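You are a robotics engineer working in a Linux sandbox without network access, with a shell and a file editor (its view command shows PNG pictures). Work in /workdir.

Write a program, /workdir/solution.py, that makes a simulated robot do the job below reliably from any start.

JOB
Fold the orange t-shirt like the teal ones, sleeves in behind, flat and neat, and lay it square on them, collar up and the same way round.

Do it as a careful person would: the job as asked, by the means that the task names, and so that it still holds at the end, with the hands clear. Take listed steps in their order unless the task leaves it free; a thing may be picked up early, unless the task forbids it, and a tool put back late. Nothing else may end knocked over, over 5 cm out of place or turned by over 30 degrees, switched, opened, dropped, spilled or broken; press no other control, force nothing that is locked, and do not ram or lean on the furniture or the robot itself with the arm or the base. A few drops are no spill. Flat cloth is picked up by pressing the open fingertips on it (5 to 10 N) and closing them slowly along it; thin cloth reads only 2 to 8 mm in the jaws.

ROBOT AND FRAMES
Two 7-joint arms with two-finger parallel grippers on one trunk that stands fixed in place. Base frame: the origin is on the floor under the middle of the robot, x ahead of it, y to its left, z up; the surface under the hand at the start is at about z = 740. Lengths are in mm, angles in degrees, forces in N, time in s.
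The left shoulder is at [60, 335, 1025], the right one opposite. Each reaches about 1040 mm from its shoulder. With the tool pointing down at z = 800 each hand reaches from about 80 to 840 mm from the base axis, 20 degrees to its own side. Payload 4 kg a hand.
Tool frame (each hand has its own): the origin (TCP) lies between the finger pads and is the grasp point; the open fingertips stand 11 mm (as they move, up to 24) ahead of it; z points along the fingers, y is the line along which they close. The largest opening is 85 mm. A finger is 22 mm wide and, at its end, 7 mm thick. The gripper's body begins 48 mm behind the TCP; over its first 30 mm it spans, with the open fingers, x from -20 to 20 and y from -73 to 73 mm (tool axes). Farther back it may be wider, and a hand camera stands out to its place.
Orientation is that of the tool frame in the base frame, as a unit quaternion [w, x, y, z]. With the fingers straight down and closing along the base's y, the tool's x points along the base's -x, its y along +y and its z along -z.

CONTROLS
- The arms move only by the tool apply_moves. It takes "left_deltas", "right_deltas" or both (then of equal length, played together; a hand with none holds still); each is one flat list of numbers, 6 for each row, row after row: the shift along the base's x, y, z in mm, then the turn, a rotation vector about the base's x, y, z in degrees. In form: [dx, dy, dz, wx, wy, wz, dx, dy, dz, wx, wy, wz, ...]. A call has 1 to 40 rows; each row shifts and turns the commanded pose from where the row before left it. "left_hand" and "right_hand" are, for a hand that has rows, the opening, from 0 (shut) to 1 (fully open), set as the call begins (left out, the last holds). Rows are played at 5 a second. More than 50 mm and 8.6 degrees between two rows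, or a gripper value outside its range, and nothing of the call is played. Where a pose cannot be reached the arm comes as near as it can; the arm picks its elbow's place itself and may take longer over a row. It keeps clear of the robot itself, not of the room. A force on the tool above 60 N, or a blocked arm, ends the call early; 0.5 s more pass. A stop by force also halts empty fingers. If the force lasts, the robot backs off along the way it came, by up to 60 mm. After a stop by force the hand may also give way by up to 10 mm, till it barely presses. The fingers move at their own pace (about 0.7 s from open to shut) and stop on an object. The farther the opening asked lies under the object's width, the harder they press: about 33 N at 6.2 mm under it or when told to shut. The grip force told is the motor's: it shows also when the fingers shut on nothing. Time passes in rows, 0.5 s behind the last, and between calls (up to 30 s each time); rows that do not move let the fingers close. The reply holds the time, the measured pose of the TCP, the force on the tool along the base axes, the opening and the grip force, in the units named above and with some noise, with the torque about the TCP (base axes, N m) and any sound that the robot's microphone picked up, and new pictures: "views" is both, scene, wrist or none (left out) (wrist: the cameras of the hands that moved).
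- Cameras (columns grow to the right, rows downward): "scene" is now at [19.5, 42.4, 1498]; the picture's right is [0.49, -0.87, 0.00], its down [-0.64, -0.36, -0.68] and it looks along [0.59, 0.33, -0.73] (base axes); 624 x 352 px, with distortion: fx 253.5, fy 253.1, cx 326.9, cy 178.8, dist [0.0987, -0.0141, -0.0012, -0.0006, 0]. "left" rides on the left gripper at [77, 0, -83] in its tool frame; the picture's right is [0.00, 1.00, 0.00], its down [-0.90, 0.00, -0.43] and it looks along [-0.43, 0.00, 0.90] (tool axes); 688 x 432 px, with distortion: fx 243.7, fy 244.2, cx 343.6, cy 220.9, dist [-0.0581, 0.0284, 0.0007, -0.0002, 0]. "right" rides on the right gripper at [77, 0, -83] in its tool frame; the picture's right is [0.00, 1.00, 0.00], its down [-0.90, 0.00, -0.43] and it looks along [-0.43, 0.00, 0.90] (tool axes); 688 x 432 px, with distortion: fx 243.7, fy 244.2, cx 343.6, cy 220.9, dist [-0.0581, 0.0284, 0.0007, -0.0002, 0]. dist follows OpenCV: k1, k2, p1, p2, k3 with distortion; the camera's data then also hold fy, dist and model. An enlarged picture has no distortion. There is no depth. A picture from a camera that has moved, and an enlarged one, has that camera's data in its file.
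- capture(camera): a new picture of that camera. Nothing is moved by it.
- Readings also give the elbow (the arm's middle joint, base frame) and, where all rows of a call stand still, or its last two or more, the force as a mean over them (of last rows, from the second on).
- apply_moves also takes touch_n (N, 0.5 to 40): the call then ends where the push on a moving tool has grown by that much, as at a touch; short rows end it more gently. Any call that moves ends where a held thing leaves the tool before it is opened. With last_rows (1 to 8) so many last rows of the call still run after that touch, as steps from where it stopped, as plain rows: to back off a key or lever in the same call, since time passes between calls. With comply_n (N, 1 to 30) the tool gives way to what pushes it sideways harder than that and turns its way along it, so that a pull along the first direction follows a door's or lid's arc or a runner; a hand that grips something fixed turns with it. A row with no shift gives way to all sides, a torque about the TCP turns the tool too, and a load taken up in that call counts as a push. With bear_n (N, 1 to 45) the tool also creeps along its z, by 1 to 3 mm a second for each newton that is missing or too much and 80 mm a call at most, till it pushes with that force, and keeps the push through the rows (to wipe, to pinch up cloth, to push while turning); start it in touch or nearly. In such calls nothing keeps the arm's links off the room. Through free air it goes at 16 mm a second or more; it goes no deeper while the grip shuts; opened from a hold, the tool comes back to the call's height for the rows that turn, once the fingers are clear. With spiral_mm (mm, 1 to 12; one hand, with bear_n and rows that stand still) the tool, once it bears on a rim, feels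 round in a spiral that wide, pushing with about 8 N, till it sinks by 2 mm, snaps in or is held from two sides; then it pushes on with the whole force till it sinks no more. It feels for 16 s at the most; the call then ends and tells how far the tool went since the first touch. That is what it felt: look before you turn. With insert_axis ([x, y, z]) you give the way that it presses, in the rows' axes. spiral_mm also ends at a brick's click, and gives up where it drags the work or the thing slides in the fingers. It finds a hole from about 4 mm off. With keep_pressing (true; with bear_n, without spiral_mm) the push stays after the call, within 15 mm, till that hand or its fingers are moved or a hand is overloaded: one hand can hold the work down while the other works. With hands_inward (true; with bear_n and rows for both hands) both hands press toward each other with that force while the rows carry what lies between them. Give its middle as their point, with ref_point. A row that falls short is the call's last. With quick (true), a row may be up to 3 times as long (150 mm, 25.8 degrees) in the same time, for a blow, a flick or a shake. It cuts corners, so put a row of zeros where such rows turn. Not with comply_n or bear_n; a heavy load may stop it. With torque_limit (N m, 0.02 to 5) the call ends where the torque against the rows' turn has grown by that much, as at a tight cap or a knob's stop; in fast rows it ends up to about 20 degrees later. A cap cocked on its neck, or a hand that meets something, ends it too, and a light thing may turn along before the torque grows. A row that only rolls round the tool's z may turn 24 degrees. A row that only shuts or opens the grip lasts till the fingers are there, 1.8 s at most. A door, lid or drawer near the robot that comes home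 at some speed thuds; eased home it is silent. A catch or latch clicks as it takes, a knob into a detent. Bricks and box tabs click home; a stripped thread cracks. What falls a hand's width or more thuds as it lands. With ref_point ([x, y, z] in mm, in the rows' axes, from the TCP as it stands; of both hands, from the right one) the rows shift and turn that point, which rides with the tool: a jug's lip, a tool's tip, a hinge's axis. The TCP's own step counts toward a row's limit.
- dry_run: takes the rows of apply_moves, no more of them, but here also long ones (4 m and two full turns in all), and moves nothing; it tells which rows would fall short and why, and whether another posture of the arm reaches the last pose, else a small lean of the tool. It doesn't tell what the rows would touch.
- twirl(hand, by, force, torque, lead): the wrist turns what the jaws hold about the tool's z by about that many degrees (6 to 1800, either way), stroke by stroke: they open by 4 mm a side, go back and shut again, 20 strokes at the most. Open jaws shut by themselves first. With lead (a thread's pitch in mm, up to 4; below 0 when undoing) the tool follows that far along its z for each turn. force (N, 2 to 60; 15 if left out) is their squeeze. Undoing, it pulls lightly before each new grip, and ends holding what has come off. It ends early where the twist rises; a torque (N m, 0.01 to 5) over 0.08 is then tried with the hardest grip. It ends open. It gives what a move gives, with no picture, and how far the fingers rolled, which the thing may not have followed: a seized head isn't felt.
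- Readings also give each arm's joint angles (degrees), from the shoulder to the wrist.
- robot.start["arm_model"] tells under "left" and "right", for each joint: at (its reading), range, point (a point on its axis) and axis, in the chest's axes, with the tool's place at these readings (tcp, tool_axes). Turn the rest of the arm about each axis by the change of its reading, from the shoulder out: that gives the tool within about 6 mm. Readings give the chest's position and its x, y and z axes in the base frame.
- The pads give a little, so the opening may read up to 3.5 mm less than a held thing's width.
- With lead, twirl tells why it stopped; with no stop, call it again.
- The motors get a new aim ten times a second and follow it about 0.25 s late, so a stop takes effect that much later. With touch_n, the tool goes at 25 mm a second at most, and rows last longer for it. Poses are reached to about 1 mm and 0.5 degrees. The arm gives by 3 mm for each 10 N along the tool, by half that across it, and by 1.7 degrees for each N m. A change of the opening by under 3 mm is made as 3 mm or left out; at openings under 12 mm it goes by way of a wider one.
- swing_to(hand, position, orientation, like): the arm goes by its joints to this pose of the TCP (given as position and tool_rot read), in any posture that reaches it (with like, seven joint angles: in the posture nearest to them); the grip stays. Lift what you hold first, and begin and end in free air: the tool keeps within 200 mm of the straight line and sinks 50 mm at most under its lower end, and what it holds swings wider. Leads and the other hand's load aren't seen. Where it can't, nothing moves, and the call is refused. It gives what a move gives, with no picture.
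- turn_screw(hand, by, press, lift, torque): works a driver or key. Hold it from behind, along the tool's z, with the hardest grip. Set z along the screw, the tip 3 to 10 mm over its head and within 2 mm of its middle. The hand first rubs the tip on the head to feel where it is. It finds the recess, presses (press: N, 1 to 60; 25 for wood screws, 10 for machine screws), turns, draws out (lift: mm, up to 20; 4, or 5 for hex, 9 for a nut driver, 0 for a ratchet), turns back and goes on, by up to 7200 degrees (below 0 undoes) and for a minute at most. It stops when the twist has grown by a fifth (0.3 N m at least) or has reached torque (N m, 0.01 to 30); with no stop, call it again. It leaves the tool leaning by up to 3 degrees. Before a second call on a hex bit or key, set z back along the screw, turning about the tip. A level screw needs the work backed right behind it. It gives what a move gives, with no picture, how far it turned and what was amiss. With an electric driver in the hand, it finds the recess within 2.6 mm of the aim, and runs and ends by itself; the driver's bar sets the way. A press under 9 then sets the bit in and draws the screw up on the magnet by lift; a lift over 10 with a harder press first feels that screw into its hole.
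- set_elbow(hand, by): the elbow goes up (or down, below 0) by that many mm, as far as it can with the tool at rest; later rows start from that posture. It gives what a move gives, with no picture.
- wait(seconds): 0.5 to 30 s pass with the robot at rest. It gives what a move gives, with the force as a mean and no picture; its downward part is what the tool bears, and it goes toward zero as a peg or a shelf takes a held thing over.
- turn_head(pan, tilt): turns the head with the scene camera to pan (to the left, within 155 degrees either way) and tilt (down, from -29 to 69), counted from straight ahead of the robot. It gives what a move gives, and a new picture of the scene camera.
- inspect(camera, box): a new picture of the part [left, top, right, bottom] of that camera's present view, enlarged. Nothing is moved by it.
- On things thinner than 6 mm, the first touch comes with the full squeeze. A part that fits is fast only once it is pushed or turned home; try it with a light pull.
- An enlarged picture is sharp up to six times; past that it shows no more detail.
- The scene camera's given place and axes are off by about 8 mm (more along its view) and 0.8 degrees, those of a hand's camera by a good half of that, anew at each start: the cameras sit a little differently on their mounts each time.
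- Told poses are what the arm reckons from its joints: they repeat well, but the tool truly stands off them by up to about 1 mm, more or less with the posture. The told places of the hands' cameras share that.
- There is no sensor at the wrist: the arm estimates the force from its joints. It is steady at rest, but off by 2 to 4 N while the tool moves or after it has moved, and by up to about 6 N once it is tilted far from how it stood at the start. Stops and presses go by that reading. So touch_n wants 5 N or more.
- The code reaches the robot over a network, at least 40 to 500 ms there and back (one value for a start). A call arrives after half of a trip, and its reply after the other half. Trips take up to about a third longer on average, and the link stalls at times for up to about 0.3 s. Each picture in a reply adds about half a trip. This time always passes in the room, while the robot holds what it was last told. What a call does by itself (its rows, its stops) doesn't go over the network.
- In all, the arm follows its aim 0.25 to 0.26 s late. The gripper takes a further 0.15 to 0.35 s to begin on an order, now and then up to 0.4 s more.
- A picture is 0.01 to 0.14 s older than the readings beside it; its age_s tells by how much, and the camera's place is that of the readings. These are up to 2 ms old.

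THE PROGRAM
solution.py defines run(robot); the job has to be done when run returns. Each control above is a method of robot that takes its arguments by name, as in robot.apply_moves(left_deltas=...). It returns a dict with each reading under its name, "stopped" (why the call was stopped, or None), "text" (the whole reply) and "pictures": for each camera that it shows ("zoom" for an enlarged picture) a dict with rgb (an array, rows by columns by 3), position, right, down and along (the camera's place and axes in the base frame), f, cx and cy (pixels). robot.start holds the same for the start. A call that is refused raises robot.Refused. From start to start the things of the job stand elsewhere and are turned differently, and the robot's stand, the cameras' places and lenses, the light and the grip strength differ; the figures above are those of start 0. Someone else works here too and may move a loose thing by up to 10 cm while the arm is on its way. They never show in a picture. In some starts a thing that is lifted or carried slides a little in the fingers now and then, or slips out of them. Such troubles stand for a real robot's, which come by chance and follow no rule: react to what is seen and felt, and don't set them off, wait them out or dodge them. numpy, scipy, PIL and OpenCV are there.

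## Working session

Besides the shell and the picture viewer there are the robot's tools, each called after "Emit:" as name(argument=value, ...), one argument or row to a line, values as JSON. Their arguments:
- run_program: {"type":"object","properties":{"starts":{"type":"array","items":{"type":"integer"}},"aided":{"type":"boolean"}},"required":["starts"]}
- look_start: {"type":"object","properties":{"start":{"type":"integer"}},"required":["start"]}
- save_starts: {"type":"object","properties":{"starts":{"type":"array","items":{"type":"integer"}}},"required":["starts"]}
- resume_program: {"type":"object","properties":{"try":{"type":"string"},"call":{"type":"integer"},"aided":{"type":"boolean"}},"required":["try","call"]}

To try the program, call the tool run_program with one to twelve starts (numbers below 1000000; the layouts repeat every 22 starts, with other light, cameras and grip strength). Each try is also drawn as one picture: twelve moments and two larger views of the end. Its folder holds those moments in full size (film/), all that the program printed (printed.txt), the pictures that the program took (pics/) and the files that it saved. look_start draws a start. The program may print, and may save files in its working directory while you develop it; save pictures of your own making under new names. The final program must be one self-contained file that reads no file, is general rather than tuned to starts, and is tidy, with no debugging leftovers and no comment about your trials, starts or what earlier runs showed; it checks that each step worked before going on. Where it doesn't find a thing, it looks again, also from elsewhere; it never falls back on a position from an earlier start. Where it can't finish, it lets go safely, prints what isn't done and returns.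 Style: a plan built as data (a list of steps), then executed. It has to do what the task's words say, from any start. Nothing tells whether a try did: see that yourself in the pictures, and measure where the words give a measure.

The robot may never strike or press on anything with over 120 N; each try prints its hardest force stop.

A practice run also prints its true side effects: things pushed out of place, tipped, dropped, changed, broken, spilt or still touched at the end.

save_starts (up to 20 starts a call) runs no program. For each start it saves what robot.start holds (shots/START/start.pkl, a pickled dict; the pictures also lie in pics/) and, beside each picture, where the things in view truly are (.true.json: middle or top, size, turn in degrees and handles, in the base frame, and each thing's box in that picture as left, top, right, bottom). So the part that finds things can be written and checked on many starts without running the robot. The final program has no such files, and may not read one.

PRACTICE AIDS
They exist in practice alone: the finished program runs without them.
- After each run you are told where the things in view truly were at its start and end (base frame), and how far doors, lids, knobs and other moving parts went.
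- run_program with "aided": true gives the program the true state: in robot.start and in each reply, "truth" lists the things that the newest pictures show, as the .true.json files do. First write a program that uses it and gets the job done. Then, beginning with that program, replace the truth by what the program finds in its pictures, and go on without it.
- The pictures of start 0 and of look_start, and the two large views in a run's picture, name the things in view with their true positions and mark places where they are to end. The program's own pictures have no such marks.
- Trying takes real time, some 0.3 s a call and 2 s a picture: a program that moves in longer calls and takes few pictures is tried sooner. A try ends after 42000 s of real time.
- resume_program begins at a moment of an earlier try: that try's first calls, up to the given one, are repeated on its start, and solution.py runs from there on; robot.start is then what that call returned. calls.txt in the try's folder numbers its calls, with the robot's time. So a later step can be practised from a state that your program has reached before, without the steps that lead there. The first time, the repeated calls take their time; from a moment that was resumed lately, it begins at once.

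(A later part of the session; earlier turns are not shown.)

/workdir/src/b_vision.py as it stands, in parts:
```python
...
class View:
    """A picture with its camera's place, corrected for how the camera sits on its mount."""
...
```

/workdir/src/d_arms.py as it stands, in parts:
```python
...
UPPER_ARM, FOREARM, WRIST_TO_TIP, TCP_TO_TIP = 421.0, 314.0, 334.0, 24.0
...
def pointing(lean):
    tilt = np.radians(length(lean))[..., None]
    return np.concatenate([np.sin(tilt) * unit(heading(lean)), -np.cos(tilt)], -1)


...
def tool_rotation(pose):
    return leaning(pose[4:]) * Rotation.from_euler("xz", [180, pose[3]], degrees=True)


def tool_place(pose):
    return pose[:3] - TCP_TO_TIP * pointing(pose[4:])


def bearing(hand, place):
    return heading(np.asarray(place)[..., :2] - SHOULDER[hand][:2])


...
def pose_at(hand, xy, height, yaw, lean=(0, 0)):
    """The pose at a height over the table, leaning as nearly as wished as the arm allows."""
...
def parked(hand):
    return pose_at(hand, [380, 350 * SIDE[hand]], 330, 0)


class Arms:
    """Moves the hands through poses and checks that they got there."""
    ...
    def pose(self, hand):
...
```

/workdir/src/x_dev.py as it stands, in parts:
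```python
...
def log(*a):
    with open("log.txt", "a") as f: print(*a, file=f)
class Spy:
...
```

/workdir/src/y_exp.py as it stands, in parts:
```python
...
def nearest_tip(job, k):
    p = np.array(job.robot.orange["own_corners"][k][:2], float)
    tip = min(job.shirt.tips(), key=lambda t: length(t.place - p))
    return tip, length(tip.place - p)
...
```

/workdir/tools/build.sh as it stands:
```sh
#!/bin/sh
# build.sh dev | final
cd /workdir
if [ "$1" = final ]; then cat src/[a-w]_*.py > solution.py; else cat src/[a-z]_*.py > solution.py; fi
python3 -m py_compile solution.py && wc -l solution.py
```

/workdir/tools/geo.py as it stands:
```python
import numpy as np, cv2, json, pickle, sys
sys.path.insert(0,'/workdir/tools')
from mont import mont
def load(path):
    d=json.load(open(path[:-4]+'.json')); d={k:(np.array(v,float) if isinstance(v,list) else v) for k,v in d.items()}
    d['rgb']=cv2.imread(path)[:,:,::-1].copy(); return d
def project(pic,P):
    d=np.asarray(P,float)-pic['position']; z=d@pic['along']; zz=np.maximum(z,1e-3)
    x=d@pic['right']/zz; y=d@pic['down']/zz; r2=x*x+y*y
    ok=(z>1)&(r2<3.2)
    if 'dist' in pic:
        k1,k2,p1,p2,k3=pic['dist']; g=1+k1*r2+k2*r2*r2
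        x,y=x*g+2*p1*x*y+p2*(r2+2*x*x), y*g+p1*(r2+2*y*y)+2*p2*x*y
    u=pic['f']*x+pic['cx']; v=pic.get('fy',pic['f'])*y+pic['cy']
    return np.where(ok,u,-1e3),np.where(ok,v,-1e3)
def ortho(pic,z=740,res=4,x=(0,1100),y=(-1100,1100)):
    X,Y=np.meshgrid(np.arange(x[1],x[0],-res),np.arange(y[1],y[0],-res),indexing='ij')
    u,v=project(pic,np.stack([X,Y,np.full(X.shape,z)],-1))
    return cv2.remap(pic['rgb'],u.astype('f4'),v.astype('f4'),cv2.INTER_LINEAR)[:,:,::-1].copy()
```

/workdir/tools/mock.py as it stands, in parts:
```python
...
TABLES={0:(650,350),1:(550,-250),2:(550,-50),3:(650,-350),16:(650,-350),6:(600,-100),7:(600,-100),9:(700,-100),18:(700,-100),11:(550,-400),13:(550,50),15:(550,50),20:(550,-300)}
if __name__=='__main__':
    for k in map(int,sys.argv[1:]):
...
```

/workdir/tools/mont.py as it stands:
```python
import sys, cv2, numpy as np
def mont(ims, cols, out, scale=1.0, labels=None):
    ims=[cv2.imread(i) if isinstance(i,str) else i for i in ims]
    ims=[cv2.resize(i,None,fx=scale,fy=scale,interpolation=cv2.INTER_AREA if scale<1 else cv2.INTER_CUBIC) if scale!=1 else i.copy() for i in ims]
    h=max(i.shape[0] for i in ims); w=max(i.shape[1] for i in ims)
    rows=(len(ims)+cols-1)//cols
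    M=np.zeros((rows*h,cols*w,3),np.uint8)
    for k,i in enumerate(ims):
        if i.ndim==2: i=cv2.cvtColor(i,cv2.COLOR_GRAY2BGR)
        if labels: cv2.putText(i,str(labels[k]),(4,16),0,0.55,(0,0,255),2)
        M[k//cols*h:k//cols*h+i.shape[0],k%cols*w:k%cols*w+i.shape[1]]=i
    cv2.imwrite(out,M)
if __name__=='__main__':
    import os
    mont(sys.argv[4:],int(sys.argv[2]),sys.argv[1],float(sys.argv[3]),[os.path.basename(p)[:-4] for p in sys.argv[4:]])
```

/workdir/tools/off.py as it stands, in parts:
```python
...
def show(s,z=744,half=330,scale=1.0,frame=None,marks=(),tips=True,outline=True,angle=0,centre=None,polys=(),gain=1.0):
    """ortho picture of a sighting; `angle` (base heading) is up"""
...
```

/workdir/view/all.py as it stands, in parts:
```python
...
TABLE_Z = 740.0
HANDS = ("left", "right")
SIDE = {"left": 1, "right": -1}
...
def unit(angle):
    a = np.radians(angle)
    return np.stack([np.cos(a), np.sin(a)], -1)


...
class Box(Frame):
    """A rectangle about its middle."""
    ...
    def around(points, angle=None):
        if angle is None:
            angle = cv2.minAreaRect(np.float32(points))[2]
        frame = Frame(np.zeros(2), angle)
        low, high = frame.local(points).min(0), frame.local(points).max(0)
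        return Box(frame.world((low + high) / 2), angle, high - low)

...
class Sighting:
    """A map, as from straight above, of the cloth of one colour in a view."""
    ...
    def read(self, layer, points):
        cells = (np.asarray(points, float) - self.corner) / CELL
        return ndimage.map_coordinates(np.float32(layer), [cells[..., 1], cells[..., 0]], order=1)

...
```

```bash
cd /workdir; cat > tools/looks.py <<'EOF'
exec(open('/workdir/tools/off.py').read())
def rec(p):
    r=pickle.load(open(p,'rb')); r['path']=p
    r['view']=View(r['cam'],r['pic'],r['mounts'][r['cam']])
    r['zview']=r['zoom'] and View(r['cam'],r['zoom'],r['mounts'][r['cam']])
    return r
def recs(d,colour='orange'):
    return [r for r in map(rec,sorted(glob.glob(f'/workdir/runs/{d}/look*.pkl'))) if r['colour']==colour]
if __name__=='__main__':
    import argparse
    a=argparse.ArgumentParser(); a.add_argument('runs',nargs='+'); a.add_argument('-c',type=int,default=6); a.add_argument('-s',type=float,default=1.0); a.add_argument('-H',type=int,default=300); a.add_argument('-o',default=''); a.add_argument('-p',action='store_true')
    a=a.parse_args(); ims=[];L=[]
    for d in a.runs:
        for r in recs(d):
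            if a.o and not any(r['step'].startswith(o) for o in a.o.split(',')) or not a.o and r['step']=='survey': continue
            s=Sighting(r['zview'] or r['view'],'orange',r['near']); t=r['truth']
            ims.append(show(s,half=a.H,scale=a.s,marks=t['own_corners'] if t else (),outline=False,tips=not a.p,gain=1.15,centre=Box.around(s.outline).origin)); L.append(r['path'].split('/')[-2].replace('start','')+' '+r['path'][-6:-4]+' '+r['step'][:12])
    mont(ims,a.c,'/workdir/view/a.png',1,L)
EOF
ls runs/009_start1; python3 - <<'EOF'
import pickle
r=pickle.load(open('/workdir/runs/009_start1/look03.pkl','rb'))
for k in('pic','zoom'): print({a:(b.shape if a=='rgb' else b) for a,b in r[k].items()})
EOF
python3 tools/looks.py 009_start1 009_start13 009_start6 009_start2
```

```text
calls.txt
film
film.png
log.txt
look01.pkl
look02.pkl
look03.pkl
look04.pkl
look05.pkl
look06.pkl
look07.pkl
look08.pkl
pics
printed.txt
solution.py
{'position': array([ 431.2,   89.8, 1345.9]), 'right': array([-0.0011, -0.9903,  0.1396]), 'down': array([-0.9307,  0.052 ,  0.3622]), 'along': array([-0.3659, -0.1295, -0.9216]), 'f': 243.7, 'cx': 343.6, 'cy': 220.9, 'fy': 244.2, 'dist': array([-0.0581,  0.0284,  0.0007, -0.0002,  0.    ]), 'model': 'radial', 'age_s': 0.119, 'rgb': (432, 688, 3)}
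{'position': array([ 431.2,   89.6, 1345.8]), 'right': array([-0.0013, -0.9903,  0.1393]), 'down': array([-0.9306,  0.0522,  0.3623]), 'along': array([-0.366 , -0.1292, -0.9216]), 'f': 706.5, 'cx': 347.1, 'cy': 493.0, 'age_s': 0.109, 'rgb': (433, 688, 3)}
```

View /workdir/view/a.png

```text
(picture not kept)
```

```bash
cd /workdir && grep -v -E "capture|inspect|^ " runs/009_start1/log.txt | cut -c1-190; for k in 4 5; do grep "^#" runs/009_start$k/log.txt | tail -5 | cut -c1-250; done
```

```text
{'hem_close': 'along', 'hem_inset': 22, 'side': {-1: {'inset': 7, 'opening': 24, 'tilt': 40, 'sweep': 30, 'up': 20, 'along': False}, 1: {'inset': 7, 'opening': 24, 'tilt': 20, 'sweep': 30, '
== survey
#1 [3s t=1.4] turn_head  
#2 [8s t=3.8] mv6 l:[430,330,386,-90,0,0] F[0,1,-1] w85.1 j3=28 r:[430,-330,386,-90,0,0] F[-1,0,0] w85.1 j3=-16 
#3 [13s t=6.4] mv6 l:[477,380,437,0,15,0] F[-1,1,2] w85.1 j3=36 r:[476,-380,437,0,15,0] F[-2,0,0] w85.1 j3=-84 
#4 [18s t=9.2] mv4 l:[379,350,330,0,0,0] F[1,2,0] w85.1 j3=32 r:[356,-511,330,-31,0,0] F[0,2,0] w85.1 j3=-77 
LOOK 1 teal [ 373.6 -548.3] 37140.0 1203 [{'name': 'folded teal t-shirt', 'centre': [373.0, -551.0, 771.0], 'size': [189.0, 229.0, 21.0], 'yaw': -83.0, 'tilt': 0, 'foot_top_z': [761.0, 782.0
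#7 [23s t=11.6] mv5 r:[446,-251,380,12,0,0] F[-2,1,0] w85.1 j3=-77 
LOOK 2 orange [ 478.5 -244.2] 29060.0 159 {'name': 'orange t-shirt', 'centre': [484.0, -248.0, 775.0], 'corners': [[385.0, -306.0, 745.0], [518.0, -331.0, 742.0], [579.0, -181.0, 751.0], [42
Box(origin=array([ 552.5, -248.7]), angle=np.float64(0.17240778751242092), size=array([1198.7,  698.8])) Box(origin=array([ 376.9, -548.7]), angle=8.695209503173828, size=array([179.7, 222.4
== trail
#10 [32s t=15.1] mv10 r:[395,-286,140,147,0,0] F[-3,0,0] w85.1 j3=-102 
#11 [39s t=18.8] set_elbow r:[395,-286,140,147,0,0] F[-1,2,2] w85.1 j3=-25 
#12 [59s t=20.7] mv4 r:[395,-285,3,147,0,0] F[-2,2,3] w34.6 j3=-12 
#13 [90s t=21.8] mv2 bear_n r:[396,-285,1,147,0,0] F[-2,0,6] w34.6 j3=-13 
#14 [172s t=24.0] mv1 bear_n r:[397,-286,2,147,1,0] F[-3,0,6] w3.5 j3=-13 
#15 [252s t=27.8] mv14 r:[429,-327,518,90,12,0] F[-1,1,-1] w3.5 j3=-13 
#16 [335s t=32.9] mv18 r:[431,233,10,90,0,0] F[-1,0,0] w3.5 j3=-20 
#17 [362s t=34.9] mv1 r:[431,233,10,90,0,0] F[-1,0,0] w25.6 j3=-20 
#18 [369s t=36.2] mv3 r:[431,233,89,90,0,0] F[-2,1,0] w25.6 j3=-20 
#19 [376s t=39.6] mv9 l:[361,74,494,0,4,-8] F[0,2,0] w85.1 j3=11 r:[381,-349,329,0,0,0] F[0,1,1] w85.1 j3=5 
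LOOK 3 orange [422.5 -33.4] 58892.0 134 {'name': 'orange t-shirt', 'centre': [430.0, -22.0, 754.0], 'corners': [[425.0, 253.0, 753.0], [411.0, -252.0, 754.0], [537.0, -146.0, 748.0], [425.0,
offs [100.2   1.9  77.7   3.7]
== open
site Frame(origin=array([723.2,  -8.2]), angle=-165.0) 1 1.2302515753092662
#22 [393s t=43.9] mv7 l:[429,228,70,-92,0,0] F[-1,1,0] w85.1 j3=-36 r:[338,43,71,-23,0,0] F[-1,1,2] w85.1 j3=-8 
#23 [440s t=46.5] mv3 l:[429,229,3,-92,0,0] F[0,1,0] w33.6 j3=-28 r:[337,44,3,-23,0,0] F[-2,0,4] w34.6 j3=-6 
#24 [463s t=47.6] mv2 bear_n l:[429,229,-1,-91,0,0] F[-1,4,10] w33.6 j3=-26 r:[337,44,2,-23,0,0] F[-2,-1,8] w34.6 j3=-6 
#25 [555s t=53.2] mv1 bear_n l:[430,228,0,-91,0,0] F[1,2,6] w3.8 j3=-27 r:[338,44,4,-23,1,0] F[-1,-1,7] w6.4 j3=-6 
#26 [604s t=56.2] mv12 l:[444,132,446,-71,0,-4] F[0,0,-1] w3.8 j3=-41 r:[424,-68,448,-2,0,4] F[0,1,-2] w5.8 j3=-10 
#27 [636s t=57.9] mv32 touch_n l:[445,147,447,-71,0,-4] F[0,-2,-1] w3.8 j3=-40 r:[422,-82,448,-2,0,4] F[1,3,2] w6.4 j3=-10 stopped in row 5 (left hand): the force on the tool changed by as m
#28 [682s t=60.2] mv8 l:[220,-26,449,-50,0,0] F[2,-1,-1] w3.8 j3=-43 r:[279,-245,449,19,0,0] F[-3,3,-1] w6.1 j3=-5 
#29 [757s t=64.4] mv17 l:[695,100,8,-51,0,0] F[0,0,1] w3.8 j3=-28 r:[754,-116,9,19,4,0] F[-1,1,6] w6.1 j3=-2 
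#30 [790s t=66.4] mv1 l:[695,100,7,-50,0,0] F[0,0,-1] w25.9 j3=-28 r:[754,-116,9,19,4,0] F[0,0,4] w25.9 j3=-2 
#31 [813s t=68.4] mv3 l:[694,100,84,-51,0,0] F[-1,0,0] w25.9 j3=-28 r:[751,-116,85,19,8,0] F[-1,1,1] w25.9 j3=-1 
#32 [819s t=71.4] mv7 l:[381,350,332,0,0,0] F[-1,1,-1] w85.1 j3=-23 r:[431,-113,494,30,8,4] F[0,0,0] w85.1 j3=-8 
#34 [822s t=72.8] mv2 r:[439,-125,518,27,12,4] F[-3,0,0] w85.1 j3=-7 
LOOK 4 orange [603.1 -72.3] 90828.0 0 {'name': 'orange t-shirt', 'centre': [622.0, -87.0, 750.0], 'corners': [[472.0, 25.0, 742.0], [398.0, -191.0, 747.0], [772.0, -149.0, 746.0], [731.0, 10
offs [67.1 18.1 10.4 12.9]
== open
site Frame(origin=array([723.2,  -8.2]), angle=-165.0) 1 1.2302515753092662
#37 [830s t=76.5] mv8 l:[729,97,70,-99,0,0] F[0,2,0] w85.1 j3=-35 r:[421,-177,70,34,0,0] F[-1,2,1] w85.1 j3=-6 
#38 [841s t=78.4] mv3 l:[729,97,3,-99,0,0] F[0,0,0] w33.9 j3=-34 r:[420,-177,3,34,0,0] F[-2,-1,1] w34.6 j3=-4 
#39 [852s t=79.5] mv2 bear_n l:[729,97,-1,-100,0,0] F[-1,2,6] w34.6 j3=-34 r:[421,-177,1,34,0,0] F[-2,-2,9] w34.9 j3=-5 
#40 [939s t=85.1] mv1 bear_n l:[729,96,1,-100,0,0] F[-1,1,7] w3.5 j3=-34 r:[422,-177,2,34,0,0] F[-2,-1,7] w3.8 j3=-5 
#41 [1004s t=88.7] mv12 l:[576,98,443,-68,7,-8] F[0,2,-1] w3.5 j3=-36 r:[482,-209,446,66,4,0] F[-1,0,0] w2.9 j3=-13 
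#42 [1069s t=92.8] mv20 touch_n l:[597,171,443,-68,7,-8] F[0,1,-1] w3.5 j3=-36 r:[461,-282,446,66,4,0] F[0,1,-1] w2.9 j3=-10 stopped in row 17 (left hand): the force on the tool changed by a
#43 [1111s t=95.7] mv11 l:[189,91,450,-36,0,0] F[1,0,-1] w3.5 j3=-44 r:[310,-360,450,97,0,0] F[1,3,-1] w2.9 j3=-5 
#44 [1170s t=99.8] mv17 l:[664,217,7,-36,0,0] F[0,-1,-1] w3.5 j3=-24 r:[784,-233,8,98,4,0] F[-2,-1,1] w2.9 j3=-7 
#45 [1189s t=101.3] mv1 l:[663,217,7,-36,0,0] F[0,0,0] w26.2 j3=-24 r:[783,-235,7,98,4,0] F[-1,-1,1] w25.9 j3=-7 
#46 [1204s t=103.3] mv3 l:[663,217,85,-36,0,0] F[0,1,0] w26.2 j3=-26 r:[782,-234,85,98,8,0] F[-1,2,2] w25.9 j3=-7 
#47 [1208s t=106.5] mv8 l:[380,350,330,0,0,0] F[0,1,0] w85.1 j3=-22 r:[430,-113,494,30,8,4] F[-2,-1,2] w85.1 j3=-1 
#49 [1212s t=108.7] mv2 r:[468,-142,513,27,12,8] F[-2,-1,-1] w85.1 j3=1 
LOOK 5 orange [611.9 -30.7] 106524.0 0 {'name': 'orange t-shirt', 'centre': [647.0, -25.0, 746.0], 'corners': [[427.0, 101.0, 753.0], [471.0, -209.0, 749.0], [786.0, -257.0, 750.0], [688.0, 
offs [ 3.9  5.5 14.7 10.6]
== hem
site Frame(origin=array([351.5, 173.5]), angle=-45.0) 0 2.133783793732991
#52 [1219s t=112.0] mv7 l:[449,87,69,8,0,0] F[0,2,0] w85.1 j3=-24 r:[488,-188,69,8,0,0] F[0,2,1] w85.1 j3=6 
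#53 [1229s t=113.9] mv3 l:[450,88,3,8,0,0] F[0,1,1] w33.9 j3=-20 r:[489,-189,4,8,0,0] F[-2,1,1] w33.6 j3=5 
#54 [1240s t=115.0] mv2 bear_n l:[450,87,1,8,0,-1] F[0,0,10] w34.6 j3=-19 r:[490,-189,2,8,0,0] F[0,0,4] w33.6 j3=5 
#55 [1304s t=120.6] mv1 bear_n l:[451,85,2,8,0,-1] F[0,-1,8] w3.5 j3=-19 r:[489,-186,2,8,0,0] F[0,5,8] w3.5 j3=5 
#56 [1362s t=124.4] mv12 l:[535,97,445,-18,8,-3] F[0,1,0] w3.2 j3=-31 r:[457,-146,446,-19,0,3] F[-1,0,-1] w3.5 j3=11 
#57 [1387s t=126.0] mv27 touch_n l:[538,107,446,-18,8,-4] F[-1,0,0] w3.5 j3=-31 r:[453,-157,446,-18,0,4] F[2,3,-2] w3.5 j3=11 stopped in row 5 (right hand): the force on the tool changed by 
#58 [1421s t=128.5] mv9 l:[794,-77,450,-45,44,-20] F[-3,2,1] w3.2 j3=-27 r:[603,-270,449,-45,8,4] F[1,2,-1] w3.5 j3=18 
#59 [1496s t=132.7] mv17 l:[449,271,7,-45,0,0] F[-1,-2,1] w3.2 j3=-26 r:[255,78,8,-45,0,0] F[1,3,0] w3.5 j3=8 
#60 [1534s t=135.0] mv1 l:[449,271,6,-45,0,0] F[1,0,1] w26.2 j3=-26 r:[255,78,8,-45,0,0] F[-1,1,0] w25.6 j3=8 
#61 [1553s t=136.2] mv3 l:[449,271,84,-45,0,0] F[0,1,-1] w26.2 j3=-33 r:[254,78,87,-45,0,0] F[-1,2,2] w25.6 j3=10 
#62 [1559s t=139.2] mv7 l:[395,87,494,-35,8,-4] F[0,2,-1] w85.1 j3=-48 r:[380,-351,329,0,0,0] F[0,1,0] w85.1 j3=28 
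LOOK 6 orange [490.5  42.7] 135212.0 672 {'name': 'orange t-shirt', 'centre': [497.0, 33.0, 745.0], 'corners': [[231.0, 87.0, 742.0], [472.0, -179.0, 747.0], [719.0, 97.0, 756.0], [449.0, 29
offs [ 2.3  4.4 16.1 14.8]
== hem
site Frame(origin=array([658.5,  83.5]), angle=-135.0) 1 0.8624886116473487
#65 [1573s t=143.9] mv7 l:[447,274,70,-46,0,0] F[-1,1,0] w85.1 j3=-33 r:[259,87,70,-45,0,0] F[-2,1,1] w85.1 j3=14 
#66 [1595s t=146.6] mv3 l:[447,274,3,-46,0,0] F[1,2,2] w33.6 j3=-26 r:[257,90,3,-46,0,0] F[-1,0,1] w34.6 j3=12 
#67 [1611s t=148.2] mv2 bear_n l:[447,274,1,-46,0,0] F[0,2,5] w33.9 j3=-26 r:[257,88,1,-45,0,0] F[-2,1,7] w33.6 j3=12 
#68 [1676s t=153.8] mv1 bear_n l:[447,272,3,-46,0,0] F[0,-1,6] w5.8 j3=-26 r:[260,90,2,-46,0,1] F[2,2,7] w6.1 j3=12 
#69 [1723s t=157.2] mv13 l:[420,172,446,0,0,0] F[0,0,-2] w3.2 j3=-36 r:[416,-83,446,0,0,4] F[0,3,-2] w3.2 j3=14 
#70 [1740s t=158.6] mv27 touch_n l:[419,179,446,0,0,0] F[0,-1,0] w3.2 j3=-36 r:[416,-89,446,0,0,4] F[0,3,0] w3.2 j3=14 stopped in row 4 (left hand): the force on the tool changed by as much 
#71 [1789s t=161.5] mv11 l:[220,-172,451,45,0,-8] F[2,0,0] w3.5 j3=-33 r:[404,-357,450,45,0,-1] F[-2,2,-1] w3.2 j3=20 
#72 [1860s t=165.7] mv17 l:[566,176,11,45,-25,-25] F[2,-4,6] w3.5 j3=-33 r:[751,-8,8,45,16,-8] F[-2,2,3] w3.2 j3=19 
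#73 [1899s t=168.0] mv1 l:[567,176,12,45,-25,-25] F[3,-1,-2] w26.2 j3=-33 r:[753,-11,9,45,16,-8] F[0,1,3] w25.9 j3=19 
#74 [1910s t=169.3] mv3 l:[578,190,80,45,-25,-25] F[1,0,-2] w26.2 j3=-33 r:[743,-5,83,45,16,-8] F[-2,2,1] w25.9 j3=19 
#75 [1915s t=172.0] mv8 l:[380,350,329,0,0,0] F[1,0,0] w84.8 j3=-49 r:[418,-111,494,31,8,4] F[-2,-1,0] w85.1 j3=17 
#77 [1917s t=173.3] mv2 r:[393,-81,518,33,12,4] F[-2,1,2] w85.1 j3=14 
LOOK 7 orange [537.9 -31. ] 125240.0 0 {'name': 'orange t-shirt', 'centre': [545.0, -34.0, 745.0], 'corners': [[304.0, 55.0, 749.0], [613.0, -253.0, 745.0], [779.0, -12.0, 753.0], [568.0, 20
== side
#80 [1924s t=177.3] mv8 l:[763,-12,76,27,24,12] F[-1,2,2] w85.1 j3=-21 r:[610,-220,70,47,0,0] F[-2,1,-1] w85.1 j3=16 
#81 [1939s t=179.4] mv3 l:[763,-12,8,27,24,12] F[-1,3,3] w24.0 j3=-19 r:[611,-218,6,47,0,0] F[0,-1,4] w24.3 j3=15 
#82 [1952s t=180.4] mv2 bear_n l:[764,-12,8,27,24,12] F[-3,4,5] w24.0 j3=-19 r:[611,-219,5,47,0,0] F[-1,0,10] w25.0 j3=14 
#83 [2074s t=186.1] mv1 bear_n l:[765,-12,8,27,25,12] F[-2,2,8] w3.5 j3=-19 r:[611,-221,6,47,0,0] F[-2,0,7] w6.1 j3=14 
#84 [2152s t=188.9] mv11 l:[695,51,12,27,16,-28] F[0,1,5] w3.2 j3=-48 r:[498,-117,12,47,30,-28] F[1,0,7] w4.8 j3=48 
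#85 [2194s t=191.5] mv1 l:[695,51,15,27,16,-28] F[2,1,3] w26.2 j3=-48 r:[499,-118,13,47,30,-28] F[0,1,2] w25.6 j3=48 
#86 [2209s t=192.9] mv3 l:[664,87,81,27,16,-28] F[2,2,-1] w26.2 j3=-52 r:[461,-83,80,47,29,-28] F[0,1,1] w25.6 j3=51 
#87 [2214s t=195.3] mv8 l:[380,350,330,0,0,0] F[0,0,0] w84.8 j3=-94 r:[501,-48,444,-45,4,8] F[1,0,-2] w85.1 j3=62 
LOOK 8 orange [495.6   9.9] 93516.0 0 {'name': 'orange t-shirt', 'centre': [510.0, 1.0, 747.0], 'corners': [[294.0, 64.0, 748.0], [438.0, -209.0, 744.0], [693.0, 74.0, 750.0], [550.0, 217.0,
== side
#90 [2220s t=198.1] mv7 l:[542,209,70,44,0,0] F[-1,2,0] w84.8 j3=-45 r:[320,58,70,44,0,0] F[0,2,0] w85.1 j3=37 
#91 [2232s t=200.0] mv3 l:[542,209,5,44,0,0] F[0,1,3] w24.0 j3=-41 r:[321,59,3,44,0,0] F[-1,-1,1] w24.3 j3=31 
#92 [2244s t=201.0] mv2 bear_n l:[542,209,4,44,0,0] F[-2,2,9] w24.0 j3=-40 r:[320,59,2,44,0,0] F[-2,0,9] w24.3 j3=31 
#93 [2382s t=206.6] mv1 bear_n l:[542,209,4,44,0,0] F[0,0,7] w4.5 j3=-40 r:[320,59,2,44,0,0] F[0,1,6] w2.9 j3=31 
#94 [2433s t=209.7] mv12 l:[639,105,11,44,-8,16] F[-1,1,4] w3.8 j3=-32 r:[480,-110,11,44,-14,14] F[-2,2,5] w2.9 j3=24 
#95 [2479s t=212.2] mv1 l:[639,106,10,44,-8,16] F[-2,2,2] w25.9 j3=-32 r:[480,-109,13,44,-14,15] F[-2,1,3] w25.9 j3=24 
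#96 [2516s t=213.7] mv4 l:[661,79,31,44,-8,16] F[-1,0,0] w25.9 j3=-30 r:[508,-140,42,44,-14,14] F[-3,0,-2] w25.6 j3=25  left hand out of rea: row 2 (row 2: joint 4 at its end (1 is at the sh
Traceback (most recent call last):
<run_path>.Setback: the left hand fell short

#12 [41s t=16.8] mv4 l:[410,67,3,-177,0,0] F[0,0,-1] w33.9 j3=113 
#13 [57s t=17.7] mv2 bear_n l:[411,67,1,-177,0,0] F[-1,1,10] w34.7 j3=114 
#14 [136s t=20.1] mv1 bear_n l:[411,66,2,-177,0,0] F[0,0,5] w3.1 j3=114 
#15 [239s t=24.3] mv18 l:[452,438,516,-75,12,0] F[3,1,-2] w3.1 j3=92 
#16 [305s t=28.1] mv18 l:[556,57,159,-75,0,0] F[1,3,0] w3.1 j3=90  left hand out of rea: row 13 (row 13: joint 1 at its end (1 is at the shoulder); short by 16.0 mm and 
#13 [154s t=19.8] mv1 bear_n r:[495,-65,3,152,0,0] F[1,0,6] w3.6 j3=-43 
#14 [241s t=23.3] mv13 r:[580,-288,519,105,16,4] F[0,0,0] w3.6 j3=-49 
#15 [325s t=27.6] mv18 r:[438,257,8,105,0,0] F[1,0,1] w3.6 j3=-36 
#16 [349s t=29.0] mv1 r:[437,257,9,105,0,0] F[1,0,0] w26.4 j3=-36 
#17 [359s t=30.8] mv3 r:[437,256,30,105,0,0] F[1,0,0] w26.4 j3=-38  right hand out of re: row 2 (row 2: the arm would meet the other arm; short by 13.0 mm and 0.0 degrees
```

```bash
cd /workdir; grep "^#" runs/009_start13/log.txt | tail -6 | cut -c1-330; grep "^#" runs/009_start6/log.txt | tail -1 | cut -c1-330;  grep "^#" runs/009_start2/log.txt | tail -4 | cut -c1-330; grep -h touch_n runs/009_*/log.txt | cut -c1-160; python3 - <<'EOF'
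import pickle,json,glob,numpy as np
d=pickle.load(open('/workdir/shots/0/start.pkl','rb'))
print(d['arm_model']['left'])
for k in range(22):
    T=[]
    for f in glob.glob(f'/workdir/shots/{k}/pics/*.true.json')+glob.glob(f'/workdir/shots/{k+22}/pics/*.true.json'):
        t=json.load(open(f)); T+=t if isinstance(t,list) else t['things']
    teal=[t for t in T if 'teal' in t['name']]
    if teal: c=teal[0]['centre']; print(k,c[:2],teal[0]['yaw']+90,int(np.hypot(c[0]-60,c[1]-335)),end=' | ')
EOF
ls runs/009_start13/pics/*.png | xargs -n1 basename | tail -22 | tr '\n' ' '
```

```text
#94 [2796s t=229.5] mv1 l:[517,156,9,-52,28,28] F[-1,3,2] w26.4 j3=16 r:[697,8,7,-31,20,20] F[-2,-1,2] w26.4 j3=-19 
#95 [2820s t=231.2] mv3 l:[479,125,79,-52,28,28] F[-1,2,-1] w25.5 j3=12 r:[663,-21,79,-32,19,20] F[0,-2,-1] w25.5 j3=-22 
#96 [2840s t=233.8] mv8 l:[483,21,446,39,8,0] F[-2,1,0] w85.1 j3=17 r:[380,-350,330,0,0,0] F[0,-2,-1] w85.1 j3=-34 
#97 [2842s t=None] capture  
#98 [2844s t=None] inspect   3.21 times; it has a: 
#99 [2848s t=236.9] mv6 l:[637,-3,219,40,11,6] F[2,2,18] w85.1 j3=18 r:[543,-197,154,26,-1,0] F[2,-4,-3] w85.1 j3=-38 stopped in row 5 (left hand): the arm was blocked (arm near the other arm); the commanded pose is now the measured one left hand out of rea: row 5 (row 5: the arm would meet the other arm; short by 64.0 mm and 2.
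#74 [2009s t=172.7] mv7 l:[344,191,156,30,-1,-1] F[5,18,-4] w84.7 j3=18 r:[380,99,212,40,2,3] F[-6,-18,4] w84.7 j3=4  right hand out of re: row 4 (row 4: the arm would meet the other arm; short by 5.0 mm and 0.0 degrees)
#38 [996s t=88.4] mv2 bear_n l:[618,467,2,63,0,0] F[0,0,3] w34.0 j3=50 r:[506,251,2,63,3,5] F[-1,0,8] w34.4 j3=-23 
#39 [1098s t=94.2] mv1 bear_n l:[620,466,3,63,0,0] F[2,-2,7] w6.7 j3=50 r:[507,251,3,63,3,5] F[1,2,8] w6.7 j3=-23 
#40 [1155s t=98.0] mv12 l:[588,318,445,54,7,0] F[-2,-2,-1] w6.3 j3=61 r:[455,129,443,54,12,12] F[-1,1,0] w5.5 j3=-24 
#41 [1188s t=100.6] mv28 touch_n l:[610,348,445,54,7,0] F[0,-1,-1] w5.9 j3=58 r:[433,100,444,54,12,12] F[-2,0,0] w0.0 j3=-25 stopped in row 9 (right hand): the force on the tool changed by as much as was asked; the commanded pose now lies on the row's line, as far along as the tool got stopped in row 9 (ri: the force on the tool
#27 [636s t=57.9] mv32 touch_n l:[445,147,447,-71,0,-4] F[0,-2,-1] w3.8 j3=-40 r:[422,-82,448,-2,0,4] F[1,3,2] w6.4 j3=-10 stopped in row 5 (left hand): the for
#42 [1069s t=92.8] mv20 touch_n l:[597,171,443,-68,7,-8] F[0,1,-1] w3.5 j3=-36 r:[461,-282,446,66,4,0] F[0,1,-1] w2.9 j3=-10 stopped in row 17 (left hand): the 
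#57 [1387s t=126.0] mv27 touch_n l:[538,107,446,-18,8,-4] F[-1,0,0] w3.5 j3=-31 r:[453,-157,446,-18,0,4] F[2,3,-2] w3.5 j3=11 stopped in row 5 (right hand): the
#70 [1740s t=158.6] mv27 touch_n l:[419,179,446,0,0,0] F[0,-1,0] w3.2 j3=-36 r:[416,-89,446,0,0,4] F[0,3,0] w3.2 j3=14 stopped in row 4 (left hand): the force o
#26 [711s t=62.7] mv20 touch_n l:[497,398,447,53,4,0] F[1,-2,0] w5.3 j3=-2 r:[513,-57,444,98,7,8] F[0,2,0] w3.3 j3=-24 stopped in row 16 (left hand): the force 
#41 [1054s t=96.7] mv24 touch_n l:[465,361,445,-2,4,0] F[1,-1,0] w3.3 j3=-8 r:[616,49,443,56,20,17] F[-1,0,-3] w4.0 j3=-10 stopped in row 9 (left hand): the for
#56 [1485s t=135.1] mv31 touch_n l:[666,322,446,-80,16,0] F[-3,-2,-1] w6.4 j3=-38 r:[509,138,442,138,16,20] F[2,1,-2] w3.3 j3=-29 stopped in row 6 (right hand):
#69 [1912s t=170.9] mv29 touch_n l:[489,226,448,-69,3,0] F[-2,-2,1] w3.5 j3=-44 r:[368,1,447,8,4,4] F[4,1,-1] w3.5 j3=-11 stopped in row 5 (right hand): the for
#26 [774s t=64.0] mv20 touch_n l:[438,293,447,54,0,-4] F[1,-4,-1] w6.7 j3=45 r:[583,-139,445,118,7,8] F[-1,3,-1] w3.7 j3=-31 stopped in row 16 (left hand): the 
#41 [1188s t=100.6] mv28 touch_n l:[610,348,445,54,7,0] F[0,-1,-1] w5.9 j3=58 r:[433,100,444,54,12,12] F[-2,0,0] w0.0 j3=-25 stopped in row 9 (right hand): the 
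#26 [621s t=54.7] mv20 touch_n l:[528,267,447,-92,4,-4] F[1,-2,0] w3.5 j3=-58 r:[498,-180,448,49,4,4] F[0,3,1] w4.0 j3=-46 stopped in row 15 (right hand): the f
#39 [1056s t=87.8] mv31 touch_n l:[594,192,444,31,11,-8] F[1,0,-1] w3.3 j3=-34 r:[535,-302,446,-41,8,0] F[-1,1,2] w3.3 j3=-26 stopped in row 31 (right hand): th
#53 [1459s t=124.4] mv24 touch_n l:[643,211,445,-65,12,-4] F[-2,-2,-1] w5.3 j3=-7 r:[423,-53,448,11,4,4] F[1,2,1] w3.3 j3=11 stopped in row 9 (right hand): the 
#66 [1850s t=156.1] mv20 touch_n l:[712,187,442,27,20,-8] F[-1,-2,0] w3.3 j3=9 r:[445,-257,448,76,4,-1] F[1,3,1] w3.3 j3=8 
{'at': [4.39, 13.28, 45.02, 83.51, -9.52, 87.11, -139.7], 'range': [[-175.0, 175.0], [-126.0, 126.0], [-175.0, 175.0], [2.0, 145.0], [-175.0, 175.0], [-117.0, 117.0], [-175.0, 175.0]], 'point': [[60.0, 330.0, -128.4], [60.4, 335.4, 0.0], [109.1, 338.0, 204.8], [161.3, 329.5, 408.5], [324.0, 459.4, 396.7], [404.7, 527.8, 391.3], [405.0, 527.2, 223.8]], 'axis': [[0.0, 0.0, -1.0], [0.0765, 0.9971, 0.0], [0.229, -0.0176, 0.9733], [-0.6323, 0.7575, 0.1625], [0.7612, 0.6465, -0.0514], [-0.6474, 0.7621, -0.0027], [0.0011, -0.0026, -1.0]], 'slides': [False, False, False, False, False, False, False], 'tcp': [405.2, 526.8, 81.8], 'tool_axes': [[-1.0, -0.0009, -0.0011], [-0.0009, 1.0, -0.0026], [0.0011, -0.0026, -1.0]]}
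0 [637.0, -76.0] 24.0 708 | 1 [373.0, -551.0] 7.0 939 | 2 [393.0, -397.0] 22.0 804 | 3 [614.0, -637.0] 23.0 1118 | 4 [443.0, -260.0] -10.0 707 | 5 [563.0, -445.0] 27.0 928 | 6 [539.0, -402.0] -5.0 878 | 7 [573.0, -489.0] 3.0 970 | 8 [568.0, -392.0] 30.0 886 | 9 [610.0, -425.0] -28.0 938 | 10 [457.0, -376.0] 9.0 814 | 11 [569.0, -14.0] 204.0 617 | 12 [504.0, -421.0] 7.0 876 | 13 [368.0, -247.0] -1.0 658 | 14 [399.0, -553.0] 10.0 950 | 15 [521.0, -217.0] 6.0 719 | 16 [500.0, -735.0] 8.0 1156 | 17 [398.0, -464.0] 7.0 867 | 18 [546.0, -364.0] -18.0 851 | 19 [551.0, -333.0] 16.0 829 | 20 [608.0, 85.0] 178.0 602 | 21 [495.0, -429.0] 12.0 879 | 084_scene.png 085_scene.png 086_scene.png 090_left.png 091_zoom.png 092_left.png 092_right.png 097_left.png 097_right.png 097_scene.png 101_left.png 103_left.png 105_zoom.png 106_left.png 106_right.png 111_left.png 111_right.png 111_scene.png 115_left.png 116_zoom.png 117_left.png 117_right.png 
```

```bash
cd /workdir && cp src/y_exp.py /tmp/y_exp1.py && cat > src/y_exp.py <<'EOF'
def swing(arms, hand, pose):
    x, y, z, w = tool_rotation(pose).as_quat()
    toward = float(bearing(hand, pose[:3] - WRIST_TO_TIP * pointing(pose[4:])))
    like = [-SIDE[hand] * toward, 30, 0, 80, 0, 70, SIDE[hand] * (toward - float(pose[3]))]
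    arms.reading = arms.robot.swing_to(hand=hand, position=tool_place(pose).tolist(), orientation=[w, x, y, z], like=like)
    log("   like", np.array(like), "got", arms.reading[hand + "_joint angles"])
def run(robot):
    print("wall", time.time())
    robot = Spy(robot); arms = Arms(robot)
    for h in HANDS[::-1] if arms.pose("left")[1] > 200 else HANDS: swing(arms, h, parked(h))
    if robot.start["head pan, tilt"][0] > 0:
        for p in ([500, 100, 70, -160], [450, 100, 490, 0], [400, 200, 70, 110], [650, -100, 70, -90]):
            swing(arms, "left", pose_at("left", p[:2], *p[2:]))
        print("wall", time.time()); return
    for angle in (90, 130, 170):
      for yl, yr in ((0, -180), (-180, -180), (0, 0), (-90, -90)):
        if abs(angle + yl + 35) > 168 or abs(angle + yr - 35) > 168: continue
        for lean in (0, 15):
            def poses(gap, h=120): return {k: np.r_[np.array([500, 0]) + SIDE[k] * gap / 2 * unit(angle), TABLE_Z + 200, angle + (yl if k == "left" else yr), -SIDE[k] * lean * unit(angle)] for k in HANDS}
            try:
                for k, p in poses(300).items(): swing(arms, k, p)
            except robot.Refused: continue
            r = robot.dry_run(**{k + "_deltas": np.tile(np.r_[-5 * SIDE[k] * unit(angle), 0, 0, 0, 0], 26).tolist() for k in HANDS})
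            log("PROBE", angle, yl, yr, lean, r["text"][:260].replace("\n", " "))
    log(r)
    print("wall", time.time())
EOF
tools/build.sh
```

```text
958 solution.py
```

Emit:
run_program(
  starts=[2],
  aided=true,
)

```text
start 2: the program ran to its end; ended at 173 s after 60 calls; force stops 0; side effects: none; picture: runs/010_start2/film.png
truly, at the start (base frame, mm): orange t-shirt middle [522.0, 23.0, 775.0], its own corners (two of the hem, then the upper outer ends) [[534.0, -21.0, 743.0], [535.0, 20.0, 741.0], [587.0, 78.0, 741.0], [423.0, -10.0, 741.0]], the middle of its top edge [501.0, 74.0, 746.0], 21% lying open; folded teal t-shirt middle [393.0, -397.0, 771.0], turned -68.0 degrees; folded teal t-shirt middle [401.0, -389.0, 750.0], turned -71.0 degrees
truly, at the end (base frame, mm): orange t-shirt middle [522.0, 23.0, 775.0], its own corners (two of the hem, then the upper outer ends) [[534.0, -21.0, 743.0], [535.0, 20.0, 741.0], [587.0, 78.0, 741.0], [423.0, -10.0, 741.0]], the middle of its top edge [501.0, 74.0, 746.0], 21% lying open
wall 1798714210.2453256
wall 1798714523.0349398
```

Emit:
run_program(
  starts=[4],
  aided=true,
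)

```text
start 4: the program ran to its end; ended at 46 s after 6 calls; force stops 0; side effects: none; picture: runs/011_start4/film.png
truly, at the start (base frame, mm): orange t-shirt middle [495.0, 115.0, 775.0], its own corners (two of the hem, then the upper outer ends) [[510.0, 71.0, 743.0], [508.0, 113.0, 741.0], [556.0, 175.0, 741.0], [399.0, 75.0, 741.0]], the middle of its top edge [470.0, 164.0, 746.0], 21% lying open; folded teal t-shirt middle [443.0, -260.0, 771.0], turned -100.0 degrees; folded teal t-shirt middle [453.0, -262.0, 750.0], turned -103.0 degrees
truly, at the end (base frame, mm): orange t-shirt middle [494.0, 112.0, 773.0], its own corners (two of the hem, then the upper outer ends) [[510.0, 71.0, 743.0], [508.0, 113.0, 741.0], [556.0, 175.0, 741.0], [399.0, 75.0, 741.0]], the middle of its top edge [470.0, 164.0, 747.0], 21% lying open; folded teal t-shirt middle [453.0, -262.0, 750.0], turned -103.0 degrees; folded teal t-shirt middle [443.0, -260.0, 771.0], turned -100.0 degrees
wall 1798714560.434784
wall 1798714683.3767726
```

```bash
cd /workdir && cat runs/011_start4/log.txt | cut -c1-200; grep -E "PROBE|REFUSED" runs/010_start2/log.txt | cut -c1-230; tail -1 runs/010_start2/log.txt | cut -c1-1200; grep swing runs/010_start2/log.txt | head -8 | cut -c1-100
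```

```text
#1 [9s t=7.8] swing_to r:[380,-350,330,0,0,0] F[1,2,2] w85.1 j3=-20 
   like [-2.7 30.   0.  80.   0.  70.   2.7] got [-22.8, 1.9, -19.7, 95.9, 0.8, 82.4, 2.9]
#2 [18s t=15.4] swing_to l:[380,350,330,0,0,0] F[2,2,0] w85.1 j3=-15 
   like [-2.7 30.   0.  80.   0.  70.   2.7] got [-18.7, 1.5, -15.1, 96.2, 0.3, 82.2, 3.7]
#3 [34s t=21.9] swing_to l:[500,100,70,-160,0,0] F[0,1,0] w85.1 j3=-19 
   like [ 28.1  30.    0.   80.    0.   70.  131.9] got [15.7, 40.3, -18.8, 93.1, 16.1, 49.0, 119.2]
#4 [61s t=30.2] swing_to l:[450,100,490,0,8,-4] F[0,3,0] w85.1 j3=2 
   like [ 31.7  30.    0.   80.    0.   70.  -31.7] got [32.0, 15.5, 2.0, 50.2, -0.1, 105.1, -30.2]
#5 [68s t=35.9] swing_to l:[400,200,70,110,0,0] F[2,2,0] w85.1 j3=2 
   like [  21.7   30.     0.    80.     0.    70.  -131.7] got [22.1, 26.1, 2.0, 119.4, -1.8, 34.5, -129.0]
#6 [123s t=46.1] swing_to l:[650,-100,70,-90,4,-4] F[2,3,1] w85.1 j3=16 
   like [36. 30.  0. 80.  0. 70. 54.] got [39.5, 66.6, 15.8, 33.0, -16.0, 75.9, 59.4]
PROBE 90 0 -180 0 every row is in reach
PROBE 90 0 -180 15 every row is in reach
PROBE 90 -180 -180 0 every row is in reach
PROBE 90 -180 -180 15 every row is in reach
PROBE 90 0 0 0 every row is in reach
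PROBE 90 0 0 15 every row is in reach
PROBE 90 -90 -90 0 every row is in reach
PROBE 90 -90 -90 15 every row is in reach
PROBE 130 0 -180 0 right hand would fall short: row 21 (row 21: the arm would meet the other arm; short by 4.0 mm and 0.0 degrees; another posture of the arm reaches the last pose)
PROBE 130 0 -180 15 every row is in reach
PROBE 130 -180 -180 0 every row is in reach
PROBE 130 -180 -180 15 every row is in reach
PROBE 130 0 0 0 right hand would fall short: row 21 (row 21: the arm would meet the other arm; short by 5.0 mm and 0.0 degrees; another posture of the arm reaches the last pose)
PROBE 130 0 0 15 every row is in reach
PROBE 130 -90 -90 0 every row is in reach
PROBE 130 -90 -90 15 every row is in reach
PROBE 170 -180 -180 0 every row is in reach
REFUSED swing_to it found no way there; nothing moved
PROBE 170 -90 -90 0 right hand would fall short: row 20 (row 20: the arm would meet the other arm; short by 5.0 mm and 0.0 degrees; another posture of the arm reaches the last pose)
REFUSED swing_to it found no way there; nothing moved
{'stopped': None, 'text': 'right hand would fall short: row 20 (row 20: the arm would meet the other arm; short by 5.0 mm and 0.0 degrees; another posture of the arm reaches the last pose)', 'right hand would fall short': 'row 20 (row 20: the arm would meet the other arm; short by 5.0 mm and 0.0 degrees; another posture of the arm reaches the last pose)', 'truth': [{'name': 'orange t-shirt', 'centre': [522.0, 23.0, 775.0], 'corners': [[421.0, -32.0, 742.0], [559.0, -59.0, 742.0], [615.0, 93.0, 751.0], [457.0, 117.0, 741.0]], 'top_z': 858.0, 'own_corners': [[534.0, -21.0, 743.0], [535.0, 20.0, 741.0], [587.0, 78.0, 741.0], [423.0, -10.0, 741.0]], 'lies_open': 0.21, 'neck': [501.0, 74.0, 746.0]}], 'pictures': {}}
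#1 [19s t=7.8] swing_to l:[380,350,330,0,0,0] F[1,0,0] w85.1 j3=-19 
#2 [34s t=15.7] swing_to r:[380,-350,330,0,0,0] F[1,-1,0] w85.1 j3=-23 
#3 [58s t=22.3] swing_to l:[500,150,200,90,0,0] F[-1,0,0] w85.1 j3=0 
#4 [78s t=28.9] swing_to r:[500,-150,200,-90,0,0] F[-1,-1,2] w85.1 j3=1 
#6 [86s t=30.8] swing_to l:[500,150,201,90,0,-15] F[-2,-1,-1] w85.1 j3=-4 
#7 [91s t=32.5] swing_to r:[500,-150,200,-90,0,15] F[-2,0,-1] w85.1 j3=-5 
#9 [108s t=41.8] swing_to l:[500,150,200,-90,0,0] F[0,0,-1] w85.1 j3=-5 
#10 [111s t=43.5] swing_to r:[500,-150,200,-90,0,0] F[1,-1,-1] w85.1 j3=-0 
```

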